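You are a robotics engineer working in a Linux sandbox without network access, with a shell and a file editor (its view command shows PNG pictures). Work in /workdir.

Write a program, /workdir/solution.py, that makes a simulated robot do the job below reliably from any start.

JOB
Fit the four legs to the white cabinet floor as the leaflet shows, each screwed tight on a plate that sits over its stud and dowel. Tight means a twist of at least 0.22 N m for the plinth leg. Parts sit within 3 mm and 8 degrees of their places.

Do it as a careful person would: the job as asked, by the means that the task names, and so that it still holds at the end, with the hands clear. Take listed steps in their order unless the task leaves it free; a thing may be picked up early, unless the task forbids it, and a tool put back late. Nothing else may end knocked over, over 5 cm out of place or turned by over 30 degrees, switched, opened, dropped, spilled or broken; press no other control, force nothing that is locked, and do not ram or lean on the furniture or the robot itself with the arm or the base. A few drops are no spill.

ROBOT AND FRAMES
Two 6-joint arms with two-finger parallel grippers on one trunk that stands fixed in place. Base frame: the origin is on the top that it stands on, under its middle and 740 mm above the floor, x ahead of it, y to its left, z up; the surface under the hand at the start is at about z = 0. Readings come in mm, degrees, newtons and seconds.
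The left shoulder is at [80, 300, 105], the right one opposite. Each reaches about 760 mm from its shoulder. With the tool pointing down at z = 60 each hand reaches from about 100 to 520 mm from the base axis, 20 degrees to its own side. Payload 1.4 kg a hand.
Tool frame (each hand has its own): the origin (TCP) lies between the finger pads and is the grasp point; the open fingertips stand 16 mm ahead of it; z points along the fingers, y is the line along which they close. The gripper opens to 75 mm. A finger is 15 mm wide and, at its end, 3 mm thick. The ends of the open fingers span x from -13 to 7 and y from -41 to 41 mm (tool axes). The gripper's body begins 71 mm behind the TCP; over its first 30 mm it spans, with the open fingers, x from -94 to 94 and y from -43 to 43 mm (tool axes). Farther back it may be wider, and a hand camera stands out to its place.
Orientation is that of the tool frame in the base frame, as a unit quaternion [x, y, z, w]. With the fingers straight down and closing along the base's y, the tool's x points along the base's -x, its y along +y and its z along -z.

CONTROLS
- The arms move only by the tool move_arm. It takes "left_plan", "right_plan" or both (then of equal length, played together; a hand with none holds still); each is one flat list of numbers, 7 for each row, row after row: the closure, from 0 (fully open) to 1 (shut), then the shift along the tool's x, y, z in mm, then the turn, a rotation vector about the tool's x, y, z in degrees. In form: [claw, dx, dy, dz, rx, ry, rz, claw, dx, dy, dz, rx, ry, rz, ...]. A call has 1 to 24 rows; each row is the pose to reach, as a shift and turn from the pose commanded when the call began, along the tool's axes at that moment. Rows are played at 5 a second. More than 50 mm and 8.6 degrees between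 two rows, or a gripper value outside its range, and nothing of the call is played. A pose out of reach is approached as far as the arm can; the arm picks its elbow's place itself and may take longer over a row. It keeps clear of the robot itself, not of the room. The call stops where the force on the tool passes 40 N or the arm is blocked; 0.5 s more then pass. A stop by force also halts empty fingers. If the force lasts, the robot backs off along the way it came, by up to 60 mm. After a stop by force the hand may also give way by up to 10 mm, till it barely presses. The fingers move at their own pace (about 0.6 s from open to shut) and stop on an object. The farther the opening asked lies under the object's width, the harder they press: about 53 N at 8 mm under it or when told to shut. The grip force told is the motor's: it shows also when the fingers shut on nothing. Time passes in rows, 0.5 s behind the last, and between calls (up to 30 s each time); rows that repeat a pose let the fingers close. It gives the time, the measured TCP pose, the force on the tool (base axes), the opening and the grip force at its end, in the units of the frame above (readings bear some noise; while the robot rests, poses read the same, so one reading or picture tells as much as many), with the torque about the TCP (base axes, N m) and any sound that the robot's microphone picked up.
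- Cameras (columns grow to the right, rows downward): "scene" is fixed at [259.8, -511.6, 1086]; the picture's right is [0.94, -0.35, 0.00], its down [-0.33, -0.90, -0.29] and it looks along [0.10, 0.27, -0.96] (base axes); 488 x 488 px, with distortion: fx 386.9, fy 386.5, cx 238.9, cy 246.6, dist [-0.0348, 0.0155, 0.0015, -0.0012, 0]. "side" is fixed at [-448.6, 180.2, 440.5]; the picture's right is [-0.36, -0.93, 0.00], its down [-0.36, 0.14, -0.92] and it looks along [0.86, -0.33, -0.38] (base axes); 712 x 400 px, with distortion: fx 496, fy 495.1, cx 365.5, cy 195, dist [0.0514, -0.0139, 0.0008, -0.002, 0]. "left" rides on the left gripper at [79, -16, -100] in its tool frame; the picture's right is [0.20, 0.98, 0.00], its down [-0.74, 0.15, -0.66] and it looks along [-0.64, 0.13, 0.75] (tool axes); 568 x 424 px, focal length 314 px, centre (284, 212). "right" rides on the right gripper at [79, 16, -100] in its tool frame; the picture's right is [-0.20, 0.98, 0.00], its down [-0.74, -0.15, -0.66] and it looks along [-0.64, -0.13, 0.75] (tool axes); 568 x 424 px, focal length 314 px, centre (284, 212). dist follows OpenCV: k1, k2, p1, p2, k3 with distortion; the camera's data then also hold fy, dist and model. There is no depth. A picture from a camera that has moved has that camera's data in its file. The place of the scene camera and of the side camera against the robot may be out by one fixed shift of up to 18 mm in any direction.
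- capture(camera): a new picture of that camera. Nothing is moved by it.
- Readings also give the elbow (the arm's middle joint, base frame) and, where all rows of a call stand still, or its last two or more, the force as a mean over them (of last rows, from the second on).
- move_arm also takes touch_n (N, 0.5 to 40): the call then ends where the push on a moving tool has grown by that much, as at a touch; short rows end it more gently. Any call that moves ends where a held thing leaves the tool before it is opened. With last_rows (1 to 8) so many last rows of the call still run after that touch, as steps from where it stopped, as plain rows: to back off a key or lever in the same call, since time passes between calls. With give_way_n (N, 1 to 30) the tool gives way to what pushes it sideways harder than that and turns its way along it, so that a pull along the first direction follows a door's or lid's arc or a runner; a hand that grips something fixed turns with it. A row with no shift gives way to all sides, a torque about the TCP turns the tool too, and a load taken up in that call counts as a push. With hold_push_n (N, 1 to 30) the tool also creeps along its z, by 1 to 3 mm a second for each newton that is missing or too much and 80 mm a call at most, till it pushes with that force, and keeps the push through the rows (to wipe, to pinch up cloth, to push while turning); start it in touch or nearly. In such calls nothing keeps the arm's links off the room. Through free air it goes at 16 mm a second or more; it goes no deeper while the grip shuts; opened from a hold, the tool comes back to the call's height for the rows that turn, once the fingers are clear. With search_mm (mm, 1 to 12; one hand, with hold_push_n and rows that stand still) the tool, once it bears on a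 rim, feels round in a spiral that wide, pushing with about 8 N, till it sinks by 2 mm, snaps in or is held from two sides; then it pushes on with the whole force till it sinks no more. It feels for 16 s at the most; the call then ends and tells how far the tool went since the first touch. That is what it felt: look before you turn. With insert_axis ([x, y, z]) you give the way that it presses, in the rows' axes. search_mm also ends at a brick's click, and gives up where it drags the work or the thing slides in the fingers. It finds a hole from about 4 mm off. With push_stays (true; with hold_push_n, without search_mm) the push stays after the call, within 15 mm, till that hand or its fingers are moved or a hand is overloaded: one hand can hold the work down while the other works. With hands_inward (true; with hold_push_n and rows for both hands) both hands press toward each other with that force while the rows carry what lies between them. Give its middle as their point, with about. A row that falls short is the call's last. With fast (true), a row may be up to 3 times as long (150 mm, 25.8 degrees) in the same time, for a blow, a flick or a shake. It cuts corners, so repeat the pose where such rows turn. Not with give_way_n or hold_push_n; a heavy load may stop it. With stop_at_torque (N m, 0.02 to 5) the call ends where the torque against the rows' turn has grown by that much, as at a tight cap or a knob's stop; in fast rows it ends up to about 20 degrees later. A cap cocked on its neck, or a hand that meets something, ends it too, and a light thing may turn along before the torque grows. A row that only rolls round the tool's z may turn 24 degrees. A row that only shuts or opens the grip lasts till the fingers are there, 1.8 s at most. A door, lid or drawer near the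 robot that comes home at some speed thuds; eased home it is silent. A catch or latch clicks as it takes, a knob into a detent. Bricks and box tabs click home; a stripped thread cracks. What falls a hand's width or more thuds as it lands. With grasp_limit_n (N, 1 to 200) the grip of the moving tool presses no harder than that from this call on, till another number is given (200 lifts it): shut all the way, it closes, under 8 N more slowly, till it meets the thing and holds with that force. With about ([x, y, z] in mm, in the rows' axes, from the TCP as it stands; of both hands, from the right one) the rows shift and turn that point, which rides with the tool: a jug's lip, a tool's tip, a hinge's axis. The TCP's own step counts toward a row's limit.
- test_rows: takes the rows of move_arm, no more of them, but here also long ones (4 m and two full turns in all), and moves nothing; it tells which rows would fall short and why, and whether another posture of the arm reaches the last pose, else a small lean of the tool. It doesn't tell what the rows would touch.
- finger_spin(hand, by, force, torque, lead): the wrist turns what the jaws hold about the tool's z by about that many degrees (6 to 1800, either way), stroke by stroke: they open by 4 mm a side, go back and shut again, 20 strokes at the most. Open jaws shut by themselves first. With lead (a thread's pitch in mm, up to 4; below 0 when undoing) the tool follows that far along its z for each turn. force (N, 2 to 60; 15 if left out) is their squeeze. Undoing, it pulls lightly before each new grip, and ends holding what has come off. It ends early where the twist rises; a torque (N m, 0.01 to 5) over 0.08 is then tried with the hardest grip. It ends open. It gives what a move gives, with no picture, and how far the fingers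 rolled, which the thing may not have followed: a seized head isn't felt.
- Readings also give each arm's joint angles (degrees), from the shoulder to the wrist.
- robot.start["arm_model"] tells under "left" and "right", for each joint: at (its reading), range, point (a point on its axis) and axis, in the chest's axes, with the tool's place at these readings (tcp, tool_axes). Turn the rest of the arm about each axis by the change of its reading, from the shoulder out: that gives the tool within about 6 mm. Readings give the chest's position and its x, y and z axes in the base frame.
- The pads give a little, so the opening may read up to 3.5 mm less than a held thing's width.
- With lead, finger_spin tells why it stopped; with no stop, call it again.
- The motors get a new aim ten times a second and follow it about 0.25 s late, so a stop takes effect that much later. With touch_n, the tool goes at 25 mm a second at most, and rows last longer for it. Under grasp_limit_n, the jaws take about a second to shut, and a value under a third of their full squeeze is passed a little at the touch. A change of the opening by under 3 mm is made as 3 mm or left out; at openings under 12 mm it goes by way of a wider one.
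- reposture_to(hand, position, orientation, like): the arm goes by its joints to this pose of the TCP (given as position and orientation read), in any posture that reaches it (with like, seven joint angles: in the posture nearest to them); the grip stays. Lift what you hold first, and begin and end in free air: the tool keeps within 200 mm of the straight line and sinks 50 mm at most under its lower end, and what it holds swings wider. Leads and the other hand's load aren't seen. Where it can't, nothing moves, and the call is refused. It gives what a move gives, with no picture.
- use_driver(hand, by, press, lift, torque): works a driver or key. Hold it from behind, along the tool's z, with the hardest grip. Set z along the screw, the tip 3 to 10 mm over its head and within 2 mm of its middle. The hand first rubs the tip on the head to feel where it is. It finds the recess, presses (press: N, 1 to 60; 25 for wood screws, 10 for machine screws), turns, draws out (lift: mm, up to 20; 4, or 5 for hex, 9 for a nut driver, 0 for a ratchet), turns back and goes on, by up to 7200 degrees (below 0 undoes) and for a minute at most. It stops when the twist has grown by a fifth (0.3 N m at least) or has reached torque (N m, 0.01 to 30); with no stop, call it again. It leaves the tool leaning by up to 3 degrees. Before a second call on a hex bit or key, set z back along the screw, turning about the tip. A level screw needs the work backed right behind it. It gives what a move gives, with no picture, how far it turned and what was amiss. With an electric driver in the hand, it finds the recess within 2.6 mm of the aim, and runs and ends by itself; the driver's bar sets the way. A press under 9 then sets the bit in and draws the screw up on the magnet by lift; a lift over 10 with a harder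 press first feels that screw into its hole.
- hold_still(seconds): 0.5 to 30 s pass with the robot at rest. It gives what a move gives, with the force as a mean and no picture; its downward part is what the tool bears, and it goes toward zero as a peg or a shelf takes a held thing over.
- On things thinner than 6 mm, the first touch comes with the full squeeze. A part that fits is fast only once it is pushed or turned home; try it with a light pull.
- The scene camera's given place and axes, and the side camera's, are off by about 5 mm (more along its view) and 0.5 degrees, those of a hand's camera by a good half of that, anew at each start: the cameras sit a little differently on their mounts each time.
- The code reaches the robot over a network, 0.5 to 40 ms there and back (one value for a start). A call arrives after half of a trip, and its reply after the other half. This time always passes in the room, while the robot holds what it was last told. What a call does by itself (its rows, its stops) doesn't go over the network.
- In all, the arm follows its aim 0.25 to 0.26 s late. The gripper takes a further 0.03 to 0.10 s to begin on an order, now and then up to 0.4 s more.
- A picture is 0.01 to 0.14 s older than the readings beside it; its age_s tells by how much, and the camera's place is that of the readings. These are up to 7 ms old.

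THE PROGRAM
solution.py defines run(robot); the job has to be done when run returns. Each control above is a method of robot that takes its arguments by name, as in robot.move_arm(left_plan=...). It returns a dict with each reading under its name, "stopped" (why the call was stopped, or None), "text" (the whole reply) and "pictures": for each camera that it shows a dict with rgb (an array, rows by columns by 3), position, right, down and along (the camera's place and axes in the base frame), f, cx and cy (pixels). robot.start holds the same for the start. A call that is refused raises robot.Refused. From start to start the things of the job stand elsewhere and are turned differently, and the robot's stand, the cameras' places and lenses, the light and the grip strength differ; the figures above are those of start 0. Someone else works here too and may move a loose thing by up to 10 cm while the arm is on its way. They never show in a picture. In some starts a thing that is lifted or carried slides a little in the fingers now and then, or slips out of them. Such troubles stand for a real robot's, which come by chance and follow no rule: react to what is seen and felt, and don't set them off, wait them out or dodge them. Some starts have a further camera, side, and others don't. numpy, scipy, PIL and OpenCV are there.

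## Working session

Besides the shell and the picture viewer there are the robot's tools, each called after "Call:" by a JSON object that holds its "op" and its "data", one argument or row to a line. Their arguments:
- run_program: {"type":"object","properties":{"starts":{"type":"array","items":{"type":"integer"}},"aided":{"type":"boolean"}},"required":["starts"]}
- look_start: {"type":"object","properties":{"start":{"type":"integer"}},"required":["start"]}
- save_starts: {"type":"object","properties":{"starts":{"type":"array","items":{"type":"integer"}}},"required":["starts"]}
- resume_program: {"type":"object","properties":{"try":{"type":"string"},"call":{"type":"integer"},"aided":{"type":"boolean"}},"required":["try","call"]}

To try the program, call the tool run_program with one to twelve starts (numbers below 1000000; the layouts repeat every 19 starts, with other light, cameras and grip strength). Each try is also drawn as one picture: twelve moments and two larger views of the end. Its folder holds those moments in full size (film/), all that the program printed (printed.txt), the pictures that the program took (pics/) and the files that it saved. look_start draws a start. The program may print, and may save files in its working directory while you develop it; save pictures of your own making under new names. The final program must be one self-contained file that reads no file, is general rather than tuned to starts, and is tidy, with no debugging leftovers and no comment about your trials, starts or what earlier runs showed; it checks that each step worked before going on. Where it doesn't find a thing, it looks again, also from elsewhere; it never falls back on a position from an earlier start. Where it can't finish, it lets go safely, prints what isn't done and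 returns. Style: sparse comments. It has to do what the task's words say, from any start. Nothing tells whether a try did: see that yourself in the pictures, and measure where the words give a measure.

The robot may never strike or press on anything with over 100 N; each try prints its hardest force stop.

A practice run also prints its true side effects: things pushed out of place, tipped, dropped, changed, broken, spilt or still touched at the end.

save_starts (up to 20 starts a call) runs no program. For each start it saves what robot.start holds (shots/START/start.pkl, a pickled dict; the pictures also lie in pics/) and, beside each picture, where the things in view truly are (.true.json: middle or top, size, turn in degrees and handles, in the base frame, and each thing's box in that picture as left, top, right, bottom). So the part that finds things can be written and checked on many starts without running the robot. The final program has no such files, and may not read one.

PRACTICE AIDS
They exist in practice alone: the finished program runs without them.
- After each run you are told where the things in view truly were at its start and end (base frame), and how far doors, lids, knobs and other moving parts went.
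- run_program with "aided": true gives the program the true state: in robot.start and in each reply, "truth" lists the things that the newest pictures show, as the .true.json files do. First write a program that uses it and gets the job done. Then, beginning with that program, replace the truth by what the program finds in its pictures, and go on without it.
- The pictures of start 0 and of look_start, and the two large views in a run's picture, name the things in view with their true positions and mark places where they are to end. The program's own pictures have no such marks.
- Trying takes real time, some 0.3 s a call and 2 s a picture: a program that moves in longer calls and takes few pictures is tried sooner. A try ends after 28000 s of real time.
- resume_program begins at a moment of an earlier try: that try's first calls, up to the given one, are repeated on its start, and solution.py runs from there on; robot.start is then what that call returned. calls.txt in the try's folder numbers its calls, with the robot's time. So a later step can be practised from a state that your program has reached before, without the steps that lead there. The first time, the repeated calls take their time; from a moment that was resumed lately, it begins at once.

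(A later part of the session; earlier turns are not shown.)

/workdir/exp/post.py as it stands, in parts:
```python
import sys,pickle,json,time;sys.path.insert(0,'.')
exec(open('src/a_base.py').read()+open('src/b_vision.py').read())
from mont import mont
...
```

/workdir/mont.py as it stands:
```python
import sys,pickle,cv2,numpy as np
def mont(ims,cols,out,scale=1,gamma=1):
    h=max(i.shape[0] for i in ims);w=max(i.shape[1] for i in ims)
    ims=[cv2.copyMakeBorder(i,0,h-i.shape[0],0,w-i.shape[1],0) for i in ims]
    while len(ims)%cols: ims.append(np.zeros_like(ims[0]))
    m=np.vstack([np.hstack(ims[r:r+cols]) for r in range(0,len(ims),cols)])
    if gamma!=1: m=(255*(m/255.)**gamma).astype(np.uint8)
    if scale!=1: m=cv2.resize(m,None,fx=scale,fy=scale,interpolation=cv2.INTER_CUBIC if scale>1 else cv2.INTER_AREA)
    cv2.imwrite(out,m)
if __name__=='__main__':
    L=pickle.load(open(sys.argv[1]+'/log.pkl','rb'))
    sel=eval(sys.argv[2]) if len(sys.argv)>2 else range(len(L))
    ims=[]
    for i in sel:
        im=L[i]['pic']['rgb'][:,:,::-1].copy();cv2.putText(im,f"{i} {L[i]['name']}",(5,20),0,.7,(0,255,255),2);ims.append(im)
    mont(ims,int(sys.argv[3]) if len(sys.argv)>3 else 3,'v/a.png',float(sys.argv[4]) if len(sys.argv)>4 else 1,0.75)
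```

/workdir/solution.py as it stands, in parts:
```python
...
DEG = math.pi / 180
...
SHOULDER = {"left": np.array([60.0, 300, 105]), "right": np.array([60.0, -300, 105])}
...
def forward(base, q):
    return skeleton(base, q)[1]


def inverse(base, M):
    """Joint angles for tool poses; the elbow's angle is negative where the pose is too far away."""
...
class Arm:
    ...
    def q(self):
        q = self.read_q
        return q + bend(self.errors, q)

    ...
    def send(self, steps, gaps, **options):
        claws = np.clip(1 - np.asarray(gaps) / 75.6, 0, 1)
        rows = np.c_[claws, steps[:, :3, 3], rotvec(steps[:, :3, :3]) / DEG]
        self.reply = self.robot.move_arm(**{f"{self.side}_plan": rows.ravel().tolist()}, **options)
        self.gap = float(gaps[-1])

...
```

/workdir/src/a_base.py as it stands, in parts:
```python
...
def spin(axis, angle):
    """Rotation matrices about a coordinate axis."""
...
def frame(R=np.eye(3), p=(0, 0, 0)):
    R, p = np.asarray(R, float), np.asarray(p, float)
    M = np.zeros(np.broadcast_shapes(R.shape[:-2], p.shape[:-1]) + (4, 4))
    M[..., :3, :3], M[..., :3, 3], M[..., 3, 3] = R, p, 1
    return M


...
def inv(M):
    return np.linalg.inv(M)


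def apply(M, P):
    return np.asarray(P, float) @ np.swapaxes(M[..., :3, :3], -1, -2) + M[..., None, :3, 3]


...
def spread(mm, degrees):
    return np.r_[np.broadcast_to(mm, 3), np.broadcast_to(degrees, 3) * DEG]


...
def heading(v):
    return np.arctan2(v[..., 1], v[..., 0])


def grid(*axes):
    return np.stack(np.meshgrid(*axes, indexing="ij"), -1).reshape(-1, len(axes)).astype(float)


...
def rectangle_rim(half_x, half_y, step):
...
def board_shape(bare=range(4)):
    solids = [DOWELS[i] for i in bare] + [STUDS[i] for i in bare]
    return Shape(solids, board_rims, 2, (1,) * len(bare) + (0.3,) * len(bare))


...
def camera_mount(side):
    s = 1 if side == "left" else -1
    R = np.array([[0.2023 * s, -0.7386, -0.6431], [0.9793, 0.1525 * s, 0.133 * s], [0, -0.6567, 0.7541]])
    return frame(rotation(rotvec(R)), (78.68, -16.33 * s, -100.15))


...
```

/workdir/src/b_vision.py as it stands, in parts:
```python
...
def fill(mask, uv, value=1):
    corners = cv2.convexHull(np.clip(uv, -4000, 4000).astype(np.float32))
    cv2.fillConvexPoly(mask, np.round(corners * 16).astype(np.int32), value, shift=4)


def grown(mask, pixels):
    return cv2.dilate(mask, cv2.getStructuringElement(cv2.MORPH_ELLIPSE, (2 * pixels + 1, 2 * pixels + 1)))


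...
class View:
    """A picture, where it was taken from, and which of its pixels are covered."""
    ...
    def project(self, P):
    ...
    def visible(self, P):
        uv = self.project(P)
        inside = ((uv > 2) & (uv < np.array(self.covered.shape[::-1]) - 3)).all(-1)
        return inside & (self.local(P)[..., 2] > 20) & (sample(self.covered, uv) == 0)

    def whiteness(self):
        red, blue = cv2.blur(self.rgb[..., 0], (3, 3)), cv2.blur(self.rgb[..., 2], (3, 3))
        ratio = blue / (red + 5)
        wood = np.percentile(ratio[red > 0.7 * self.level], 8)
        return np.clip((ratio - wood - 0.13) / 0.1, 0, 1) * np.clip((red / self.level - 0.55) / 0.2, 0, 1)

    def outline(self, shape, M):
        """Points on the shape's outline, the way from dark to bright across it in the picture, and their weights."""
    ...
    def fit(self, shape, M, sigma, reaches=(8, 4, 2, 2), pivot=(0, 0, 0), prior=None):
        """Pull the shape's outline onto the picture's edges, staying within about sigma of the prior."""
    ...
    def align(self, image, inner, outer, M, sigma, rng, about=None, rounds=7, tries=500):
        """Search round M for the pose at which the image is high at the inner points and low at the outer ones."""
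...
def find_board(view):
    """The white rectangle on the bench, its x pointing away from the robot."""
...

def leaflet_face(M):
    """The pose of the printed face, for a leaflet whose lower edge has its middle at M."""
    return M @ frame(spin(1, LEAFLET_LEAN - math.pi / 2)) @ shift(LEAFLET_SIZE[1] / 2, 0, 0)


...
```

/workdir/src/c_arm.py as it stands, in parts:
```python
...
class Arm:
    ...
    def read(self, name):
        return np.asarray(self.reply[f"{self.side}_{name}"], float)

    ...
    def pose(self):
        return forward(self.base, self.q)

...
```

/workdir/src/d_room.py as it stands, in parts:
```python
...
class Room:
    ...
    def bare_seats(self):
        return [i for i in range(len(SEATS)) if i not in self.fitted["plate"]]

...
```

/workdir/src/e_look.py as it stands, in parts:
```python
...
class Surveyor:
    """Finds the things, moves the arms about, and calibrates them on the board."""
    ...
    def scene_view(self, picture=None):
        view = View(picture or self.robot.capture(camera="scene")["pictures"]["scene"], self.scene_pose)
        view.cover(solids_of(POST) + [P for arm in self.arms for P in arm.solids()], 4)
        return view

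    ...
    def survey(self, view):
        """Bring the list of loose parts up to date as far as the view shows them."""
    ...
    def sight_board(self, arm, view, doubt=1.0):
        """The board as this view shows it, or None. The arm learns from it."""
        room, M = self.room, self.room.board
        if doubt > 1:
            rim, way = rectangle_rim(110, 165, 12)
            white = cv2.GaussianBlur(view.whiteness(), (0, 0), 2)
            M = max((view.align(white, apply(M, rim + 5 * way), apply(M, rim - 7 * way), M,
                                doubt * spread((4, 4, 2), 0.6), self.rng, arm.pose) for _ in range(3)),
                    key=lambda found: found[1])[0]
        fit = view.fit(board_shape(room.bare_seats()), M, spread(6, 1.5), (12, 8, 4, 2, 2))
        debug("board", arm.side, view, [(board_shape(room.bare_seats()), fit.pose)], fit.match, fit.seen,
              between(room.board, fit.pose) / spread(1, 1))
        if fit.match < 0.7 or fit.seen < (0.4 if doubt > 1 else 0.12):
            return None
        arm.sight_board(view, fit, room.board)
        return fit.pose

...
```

View /workdir/v/b.png

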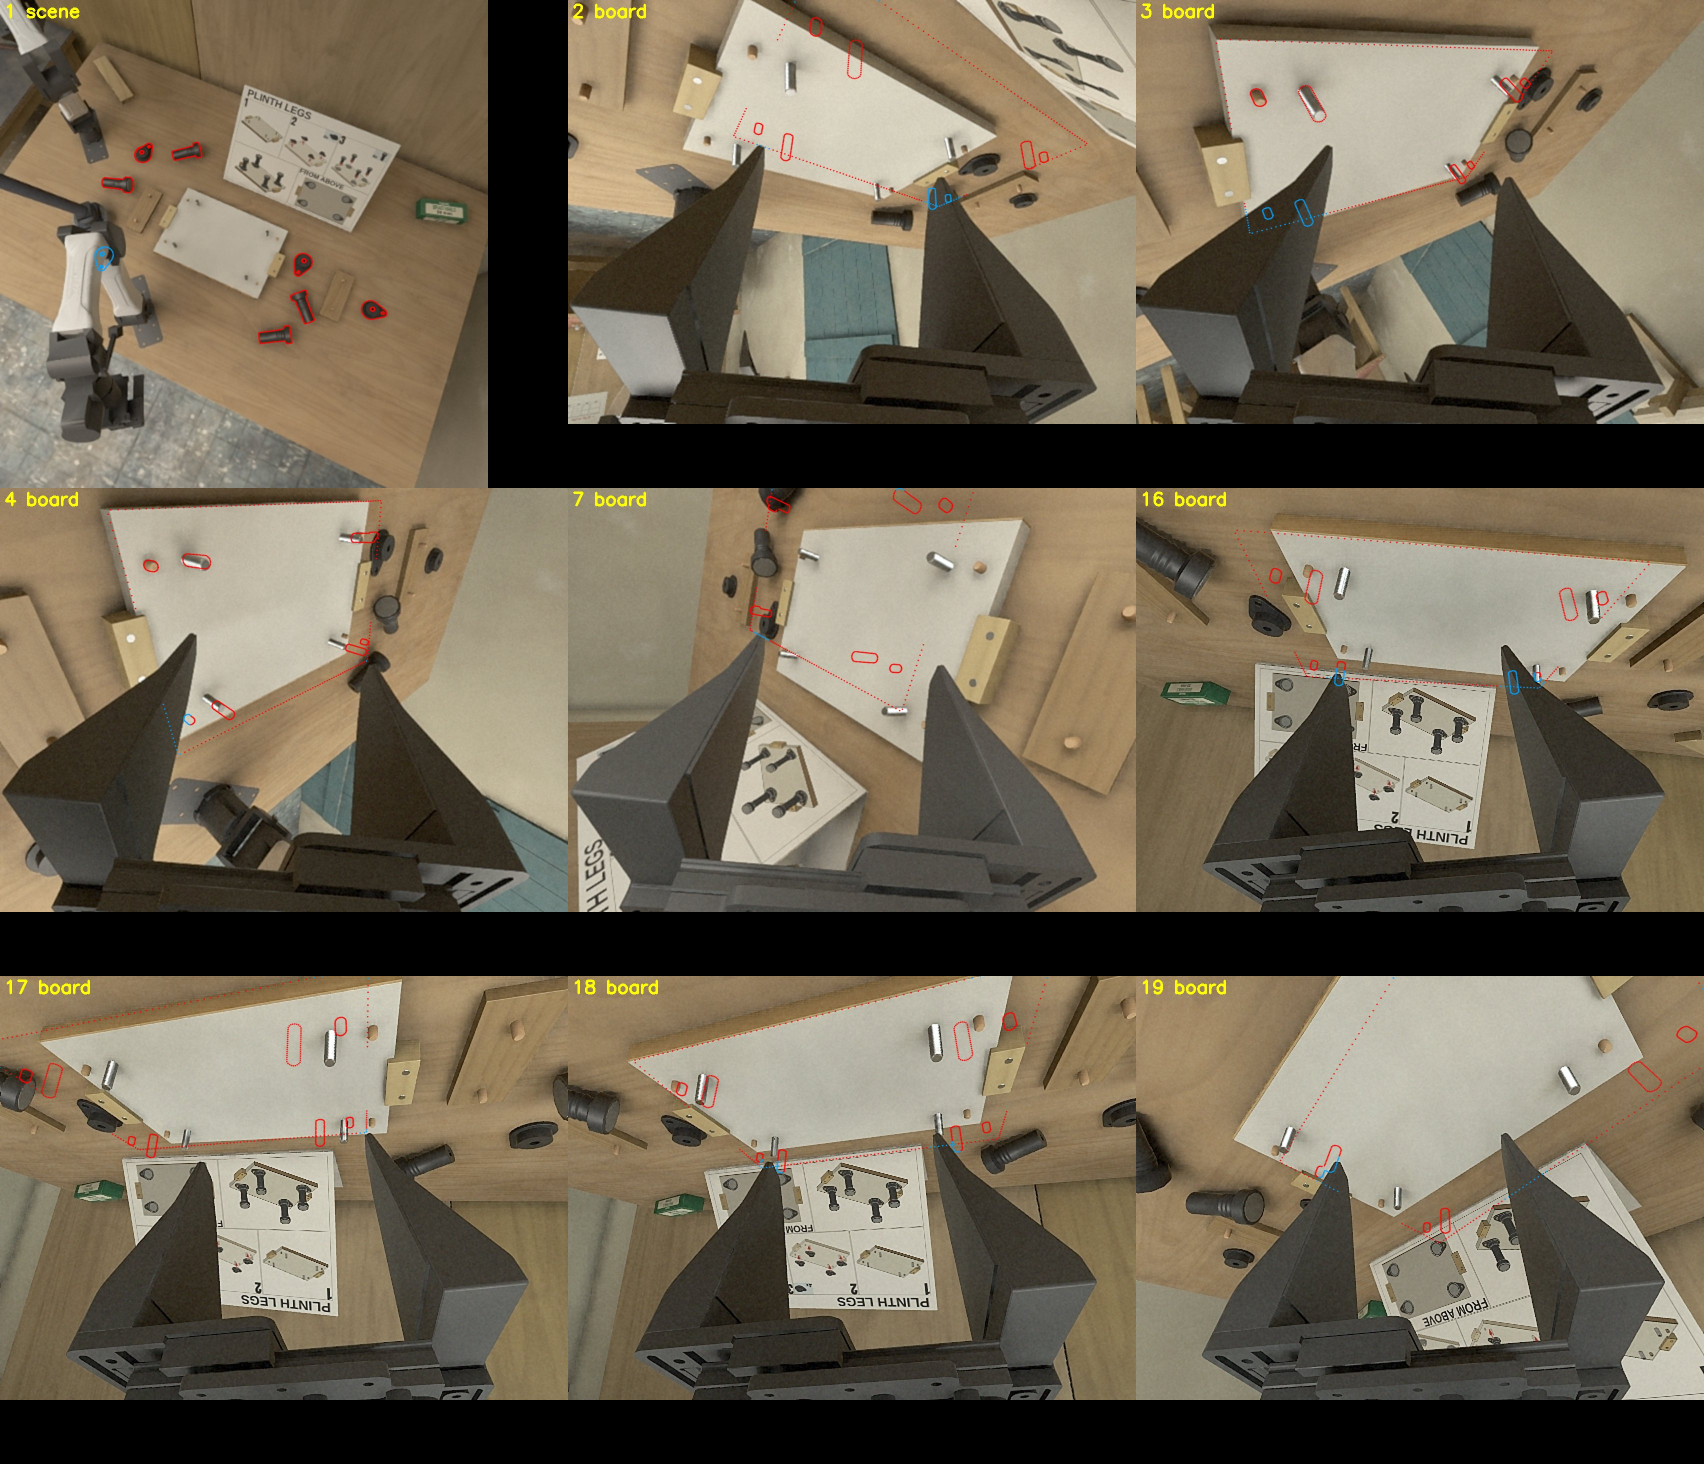

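View /workdir/v/a.png

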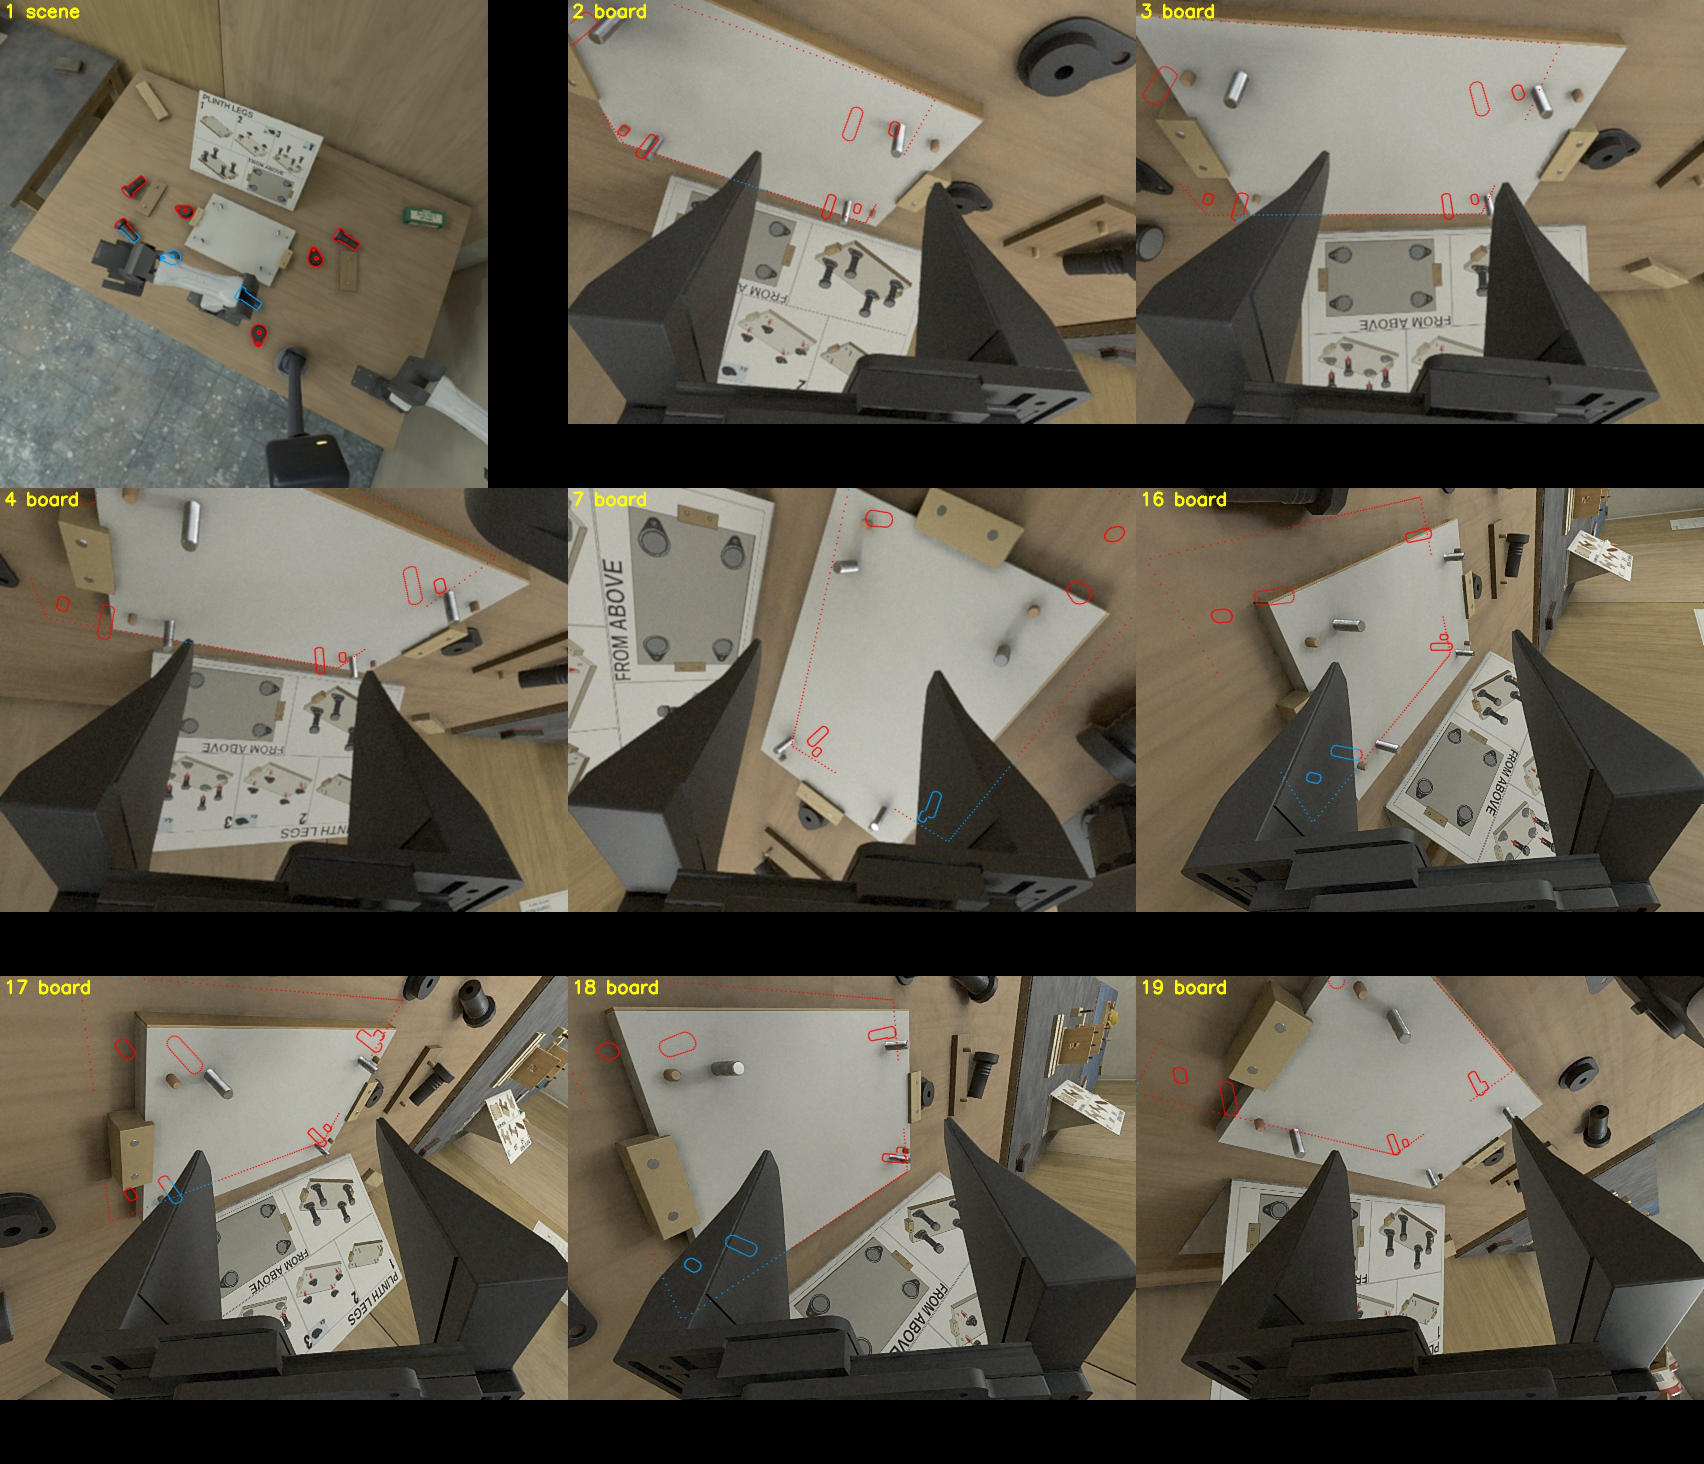

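```bash
cd /workdir && python3 - <<'E'
s=open('src/b_vision.py').read()
s=s.replace('''def leaflet_face(M):''','''def snap_board(view, M, sigma, about, rng):
    """Lay the board on the white patch that its expected place overlaps most."""
    expected = np.zeros_like(view.covered)
    fill(expected, view.project(apply(M, grid((-110, 110), (-165, 165), [0]))))
    labels = cv2.connectedComponents(1 - grown((view.whiteness() < 0.5).astype(np.uint8), 2))[1]
    patch = labels == np.bincount(labels[(expected > 0) & (labels > 0)], minlength=2).argmax()
    patch = cv2.GaussianBlur(grown(patch.astype(np.uint8), 2).astype(np.float32), (0, 0), 2)
    rim, way = rectangle_rim(110, 165, 22)
    inner, outer = (apply(M, np.vstack([rim + s * d * way for d in (4, 14, 32, 60)])) for s in (1, -1))
    return max((view.align(patch, inner, outer, M, sigma, rng, about, 10) for _ in range(2)), key=lambda t: t[1])[0]


def leaflet_face(M):''')
open('src/b_vision.py','w').write(s)
s=open('src/e_look.py').read()
a=s.index("            rim, way = rectangle_rim(110, 165, 12)");b=s.index("        fit = view.fit(board_shape(room.bare_seats())")
s=s[:a]+"            M = snap_board(view, M, doubt * spread((5, 5, 3), 0.7), arm.pose, self.rng)\n"+s[b:]
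open('src/e_look.py','w').write(s)
E
cat > exp/lib.py <<'E'
import sys,pickle,json,time,os,glob;sys.path.insert(0,'/workdir')
exec(''.join(open(f).read() for f in sorted(glob.glob('/workdir/src/[a-j]_*.py')))+open('/workdir/src/z_debug.py').read())
from mont import mont
def load(run):
    L=pickle.load(open(f'/workdir/runs/{run}/log.pkl','rb'))
    return L
def view_at(e):
    p=dict(e['pic']);p['rgb']=cv2.imdecode(p['rgb'],1);v=View(p,e['pose'].copy());v.covered=cv2.imdecode(e['covered'],0);return v
def draw(view,drawn,text=''):
    im = view.picture["rgb"][:, :, ::-1].copy()
    im = cv2.resize((255 * (im / 255.0) ** 0.75).astype(np.uint8), None, fx=2, fy=2, interpolation=cv2.INTER_CUBIC)
    for shape, M in drawn:
        P = view.outline(shape, M)[0]
        if len(P):
            for u, s in zip(view.project(P), view.visible(P)):
                if np.abs(u).max() < 5000: cv2.circle(im, tuple(((u * 2 + 0.5) * 16).astype(int)), 20, (0, 0, 255) if s else (255, 160, 0), -1, cv2.LINE_AA, 4)
    cv2.putText(im, text, (8, 34), 0, 1.2, (0, 255, 255), 3);return im
E
cat > exp/t_snap.py <<'E'
exec(open('/workdir/exp/lib.py').read())
rng=np.random.default_rng(0);bad=[]
for run in sys.argv[1:]:
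    L=load(run);B=find_board(view_at(L[0]));B=frame(spin(2,heading(B[:3,0])),np.r_[B[:2,3],18])
    out=[]
    for i,e in enumerate(L):
        if e['name']!='board': continue
        v=view_at(e);t=time.time()
        M=snap_board(v,B,5*spread((5,5,3),.7),v.pose@inv(camera_mount(e['side'])),rng)
        f=v.fit(board_shape(),M,spread(6,1.5),(12,8,4,2,2));out.append('%.2f'%f.match)
        if f.match<.75: bad.append(draw(v,[(board_shape(()),M),(board_shape(),f.pose)],f'{i} {f.match:.2f}'))
    print(run,*out,time.time()-t)
if bad: mont(bad[:12],4,'v/a.png',.42)
E
python3 exp/t_snap.py 006_start0 006_start3 006_start9
```

```text
006_start0 0.11 0.32 0.09 0.28 0.89 0.91 0.52 0.92 0.97 0.92 0.53 0.11 0.12 0.48 0.94 0.25 0.22 0.05 0.12 0.82 0.96 0.97 0.42 0.21 0.28 0.89 0.35 0.15 0.3776261806488037
006_start3 0.89 0.53 0.12 0.54 0.62 0.38 0.45 0.81 0.84 0.63 0.50 0.65 0.93 0.86 0.84 0.85 0.63 0.89 0.41 0.25 0.17 0.26 0.19 0.29 0.20 0.19 0.88 0.85 0.39891481399536133
006_start9 0.11 0.08 0.06 0.09 0.26 0.92 0.23 0.08 0.26 0.86 0.85 0.13 0.10 0.93 0.90 0.15 0.3999943733215332
```

View /workdir/v/a.png

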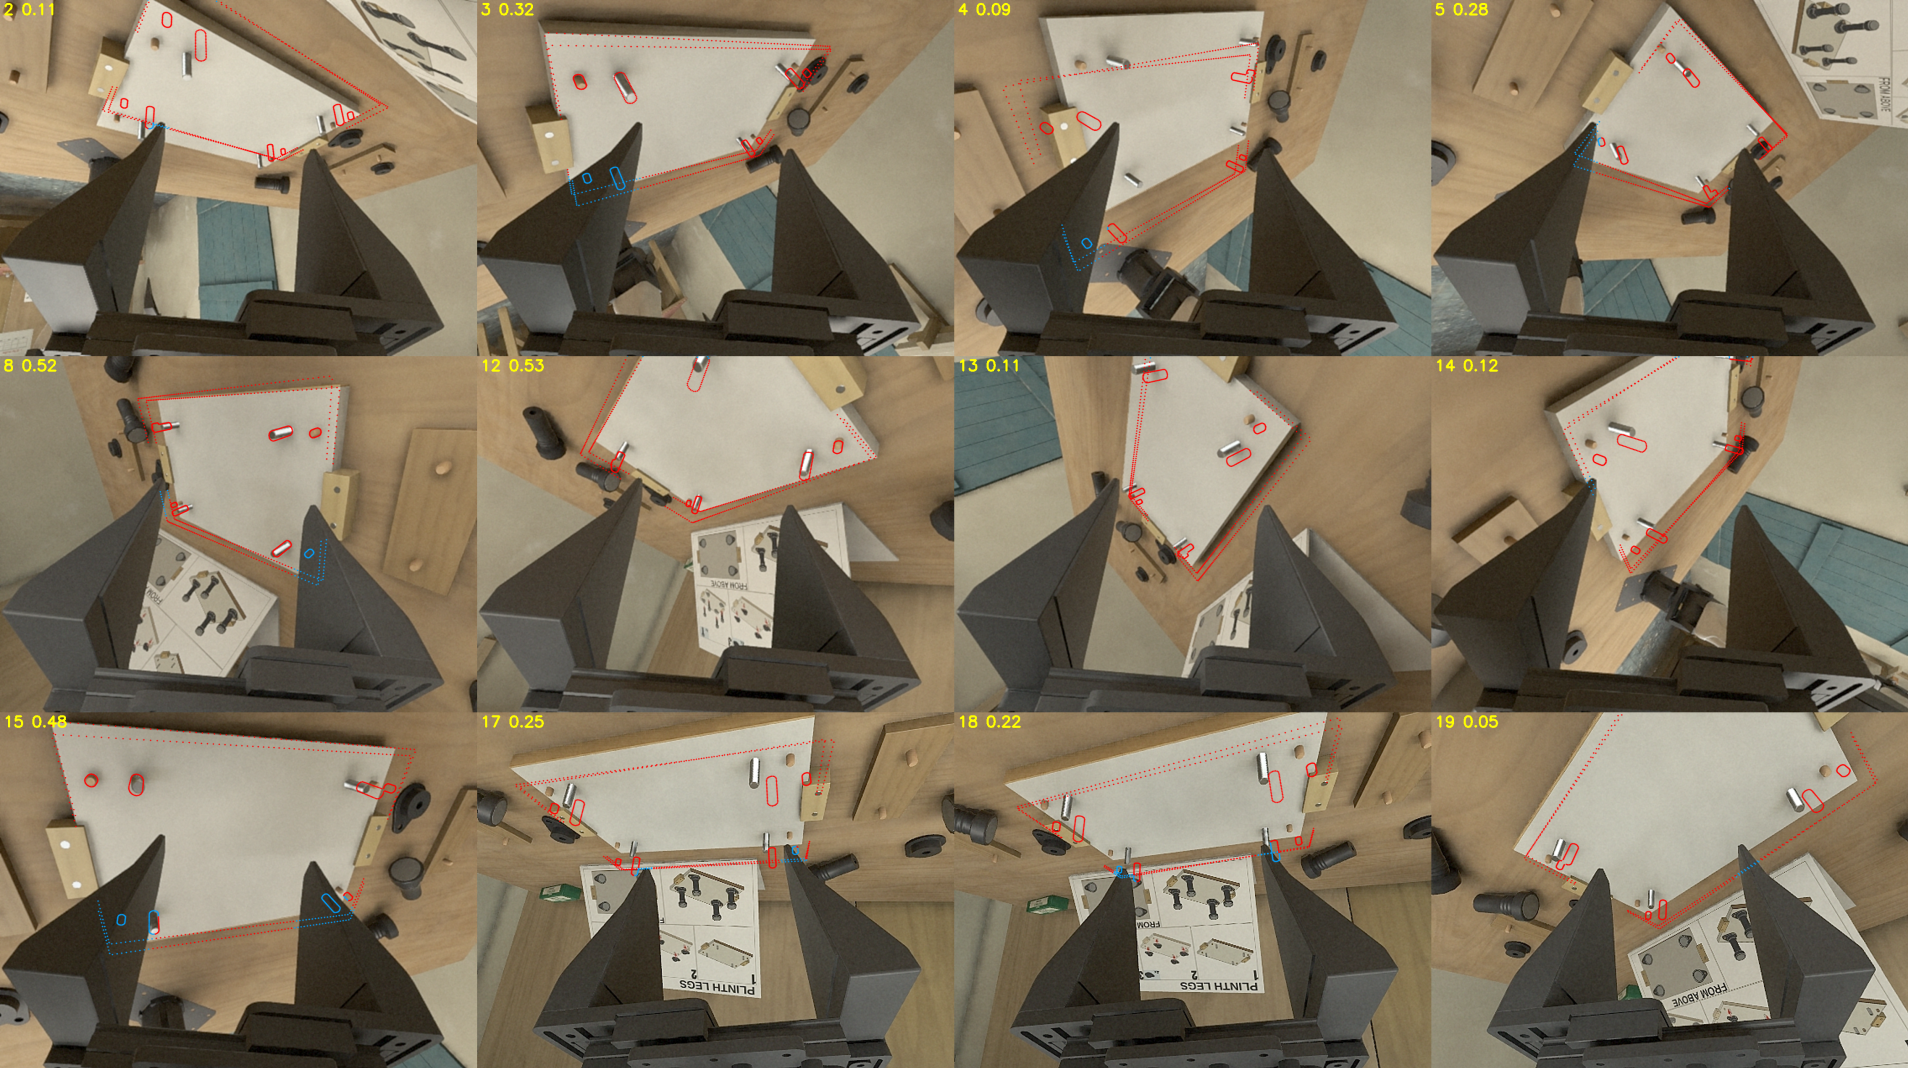

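```bash
cd /workdir && sed -i 's/inner, outer = (apply(M, np.vstack(\[rim + s \* d \* way for d in (4, 14, 32, 60)\])) for s in (1, -1))/inner, outer = (np.vstack([rim + s * d * way for d in (4, 14, 32, 60)]) for s in (1, -1))/' src/b_vision.py && python3 exp/t_snap.py 006_start0 006_start3 006_start9
```

```text
006_start0 0.86 0.85 0.84 0.87 0.90 0.91 0.90 0.92 0.97 0.93 0.92 0.84 0.87 0.90 0.93 0.97 0.96 0.96 0.89 0.96 0.95 0.97 0.97 0.93 0.93 0.90 0.94 0.96 0.3886754512786865
006_start3 0.89 0.94 0.85 0.92 0.81 0.91 0.83 0.83 0.79 0.63 0.92 0.68 0.93 0.86 0.84 0.85 0.85 0.90 0.88 0.92 0.86 0.86 0.88 0.85 0.88 0.86 0.87 0.86 0.3378276824951172
006_start9 0.93 0.87 0.92 0.92 0.89 0.93 0.94 0.91 0.88 0.87 0.85 0.87 0.87 0.94 0.88 0.84 0.35890936851501465
```

View /workdir/v/a.png

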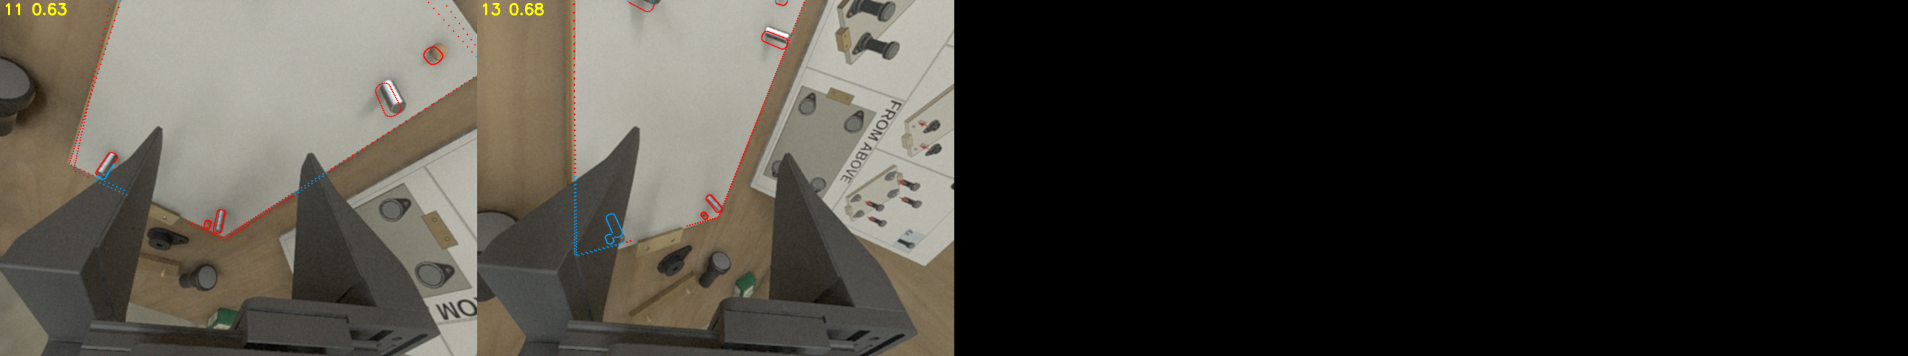

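```bash
cd /workdir && sed -i 's/if fit.match < 0.7 or fit.seen < (0.4 if doubt > 1 else 0.12):/if fit.match < 0.75 or fit.seen < (0.4 if doubt > 1 else 0.12):/' src/e_look.py && cat > exp/e5.py <<'E'

def run(robot):
    S=Surveyor(robot)
    v=S.scene_view(robot.start['pictures']['scene'])
    S.find_board(v);S.survey(v)
    a=S.arms[1];B=SHOULDER[a.side]
    cmd=a.read_pose
    def to(q,rep=1):
        nonlocal cmd
        q0=inverse(B,cmd);n=max(1,int(np.ceil(np.abs(q-q0).max()/DEG/3.5)))
        P=forward(B,np.linspace(q0,q,n+1)[1:]);P=np.concatenate([P]+[P[-1:]]*(rep-1))
        for i in range(0,len(P),24):
            a.send(inv(cmd)@P[i:i+24],[75]*len(P[i:i+24]));cmd=P[i:i+24][-1]
    M=frame(spin(2,50*DEG)@spin(1,170*DEG),(300,-20,110));q=inverse(B,M)
    to(q);print('after',(a.read_q-q)/DEG)
    for k in range(3): a.reply=robot.hold_still(seconds=.5);print((a.read_q-q)/DEG)
    for j in (0,1,2,4):
        print('joint',j)
        for d in [.15,.3,.45,.6,.75,.9,.75,.6,.45,.3,.15,0,-.15,-.3,-.45,-.3,-.15,0]:
            r=q.copy();r[j]+=d*DEG;to(r);print('%.2f'%d,(a.read_q-q)/DEG,a.read('ft_force'),a.read('torque'))
    for d in [1,0,-1,0,2,0,-2,0]:
        r=q+d*DEG*np.array([1,-1,1,1,1,1]);to(r);e=(a.read_q-r)/DEG;a.reply=robot.hold_still(seconds=1);print(d,e,(a.read_q-r)/DEG,a.read('ft_force'),a.read('torque'))
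    print(a.reply['text'])
E
cat src/[a-e]_*.py src/z_debug.py exp/e5.py > solution.py
```

```text
(no output)
```

Call:
{"op": "run_program", "data": {
  "starts": [9]
}}

```text
start 9: the program ran to its end; ended at 80 s after 92 calls; force stops 0; side effects: none; picture: runs/007_start9/film.png
truly, at the start (base frame, mm): leg plate middle [286.0, 444.0, 9.0], turned 125.0 degrees; leg plate middle [157.0, 206.0, 9.0], turned 47.0 degrees; leg plate middle [127.0, -110.0, 9.0], turned 24.0 degrees; leg plate middle [250.0, -234.0, 9.0], turned -176.0 degrees; plinth leg middle [260.0, 310.0, 20.0], turned -105.0 degrees; plinth leg middle [555.0, 265.0, 20.0], turned 149.0 degrees; plinth leg middle [332.0, -320.0, 20.0], turned -20.0 degrees; plinth leg middle [533.0, -248.0, 20.0], turned -135.0 degrees; leg stand middle [372.0, 338.0, 13.0], turned -97.0 degrees; leg stand middle [379.0, -372.0, 13.0], turned -68.0 degrees; leaflet middle [551.0, -6.0, 133.0], turned -100.0 degrees; brad box middle [670.0, -530.0, 18.0], turned -73.0 degrees; pine offcut middle [670.0, 610.0, 10.0], turned -121.0 degrees
truly, at the end (base frame, mm): leg plate middle [286.0, 444.0, 9.0], turned 125.0 degrees; leg plate middle [157.0, 206.0, 9.0], turned 47.0 degrees; leg plate middle [127.0, -110.0, 9.0], turned 24.0 degrees; leg plate middle [250.0, -234.0, 9.0], turned -176.0 degrees; plinth leg middle [260.0, 310.0, 20.0], turned -105.0 degrees; plinth leg middle [555.0, 265.0, 20.0], turned 149.0 degrees; plinth leg middle [332.0, -320.0, 20.0], turned -20.0 degrees; plinth leg middle [533.0, -248.0, 20.0], turned -135.0 degrees; leg stand middle [372.0, 338.0, 13.0], turned -97.0 degrees; leaflet middle [551.0, -6.0, 133.0], turned -100.0 degrees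; leg stand middle [379.0, -372.0, 13.0], turned -68.0 degrees; pine offcut middle [670.0, 610.0, 10.0], turned -121.0 degrees
5  0.03] [-0.6 -2.2 -0.4] [0.   0.01 0.02]
0.45 [-0.09  0.05  0.    0.12  0.65  0.02] [-0.5 -1.  -1.2] [-0.02 -0.01 -0.02]
0.30 [ 0.01  0.05 -0.    0.12  0.66 -0.04] [-0.6 -1.5 -1.8] [ 0.02 -0.02  0.05]
0.15 [-0.16  0.12  0.02 -0.11  0.32 -0.07] [1.1 0.9 1. ] [-0.01  0.01  0.04]
0.00 [-0.05  0.29 -0.46  0.41  0.25  0.04] [-0.2 -2.6 -0.8] [-0.03 -0.04 -0.03]
-0.15 [-0.07  0.28 -0.46  0.41  0.25  0.02] [ 0.2 -1.8 -1.3] [-0.01 -0.01  0.02]
-0.30 [-0.14  0.21 -0.35  0.31 -0.23  0.04] [0.9 0.3 0.5] [-0.04 -0.01  0.02]
-0.45 [-0.14  0.21 -0.35  0.31 -0.23  0.04] [0.2 0.3 0.1] [ 0.    0.   -0.03]
-0.30 [-0.14  0.21 -0.35  0.31 -0.23  0.04] [1.  0.3 0.1] [ 0.   -0.02  0.  ]
-0.15 [-0.14  0.21 -0.35  0.31 -0.23  0.04] [ 0.9  0.3 -0.1] [ 0.   -0.02 -0.03]
0.00 [-0.16  0.2  -0.35  0.3  -0.23  0.02] [-0.4  0.1  0. ] [ 0.   -0.04  0.01]
1 [-0.27  0.39 -0.16 -0.07 -0.29 -0.27] [-0.21  0.36 -0.09 -0.11 -0.3  -0.36] [0.9 1.5 0.5] [0.03 0.02 0.07]
0 [ 0.12 -0.06 -0.15  0.35  0.06  0.13] [-0.06 -0.1  -0.14  0.37  0.04  0.04] [-0.1 -1.1  0. ] [-0.03  0.01 -0.02]
-1 [ 0.03  0.07 -0.36  0.6   0.1  -0.03] [ 0.05  0.05 -0.24  0.24  0.08 -0.06] [-0.1  0.4  1.1] [-0.06  0.   -0.01]
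0 [-0.11  0.32  0.01 -0.19  0.03  0.  ] [-0.08  0.32 -0.02 -0.17  0.03  0.02] [1.3 1.7 0.6] [ 0.01 -0.01  0.  ]
2 [-0.2   0.37 -0.34 -0.05 -0.26 -0.27] [-0.17  0.34 -0.25 -0.05 -0.14 -0.09] [1.4 1.2 1. ] [0.03 0.01 0.03]
0 [ 0.03  0.1  -0.11  0.16  0.07  0.29] [-0.03  0.02  0.12 -0.09  0.1   0.22] [0.3 0.6 0.8] [-0.01 -0.01  0.  ]
-2 [-0.01  0.02 -0.3   0.47  0.26 -0.02] [ 0.02  0.02 -0.25  0.31  0.3  -0.04] [-0.6  0.  -0.4] [-0.04 -0.02  0.  ]
0 [-0.26  0.29 -0.06 -0.18 -0.2  -0.13] [-0.22  0.32 -0.08 -0.09 -0.25 -0.19] [ 0.  -0.1 -0.2] [ 0.01 -0.02 -0.03]
t: 79.8
left_position: [397.5, 296.3, 114.1]
left_orientation: [0.0, 1.0, -0.003, -0.009]
left_ft_force: [-0.3, 0.2, -0.3]
left_mean force: [-0.25, -0.05, 0.17]
left_torque: [0.0, 0.0, -0.03]
left_opening: 75.1
left_grasp_force: 0.1
left_joint angles: [0.4, 25.7, 0.0, 75.7, 79.8, 89.7, 0.4]
left_elbow: [194.1, 299.0, 343.0]
right_position: [301.1, -20.0, 108.4]
right_orientation: [-0.421, 0.903, 0.038, 0.077]
right_ft_force: [0.0, -0.1, -0.2]
right_mean force: [0.11, -0.24, -0.48]
right_torque: [0.01, -0.02, -0.03]
right_opening: 75.1
right_grasp_force: 0.0
right_joint angles: [49.2, 22.1, 0.0, 81.0, 67.0, 89.7, -0.7]
right_elbow: [138.0, -210.1, 350.0]
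chest position: [0.1, 0.0, 105.0]
chest axes: [[1.0, 0.0, 0.0], [0.0, 1.0, 0.0], [0.0, 0.0, 1.0]]
```

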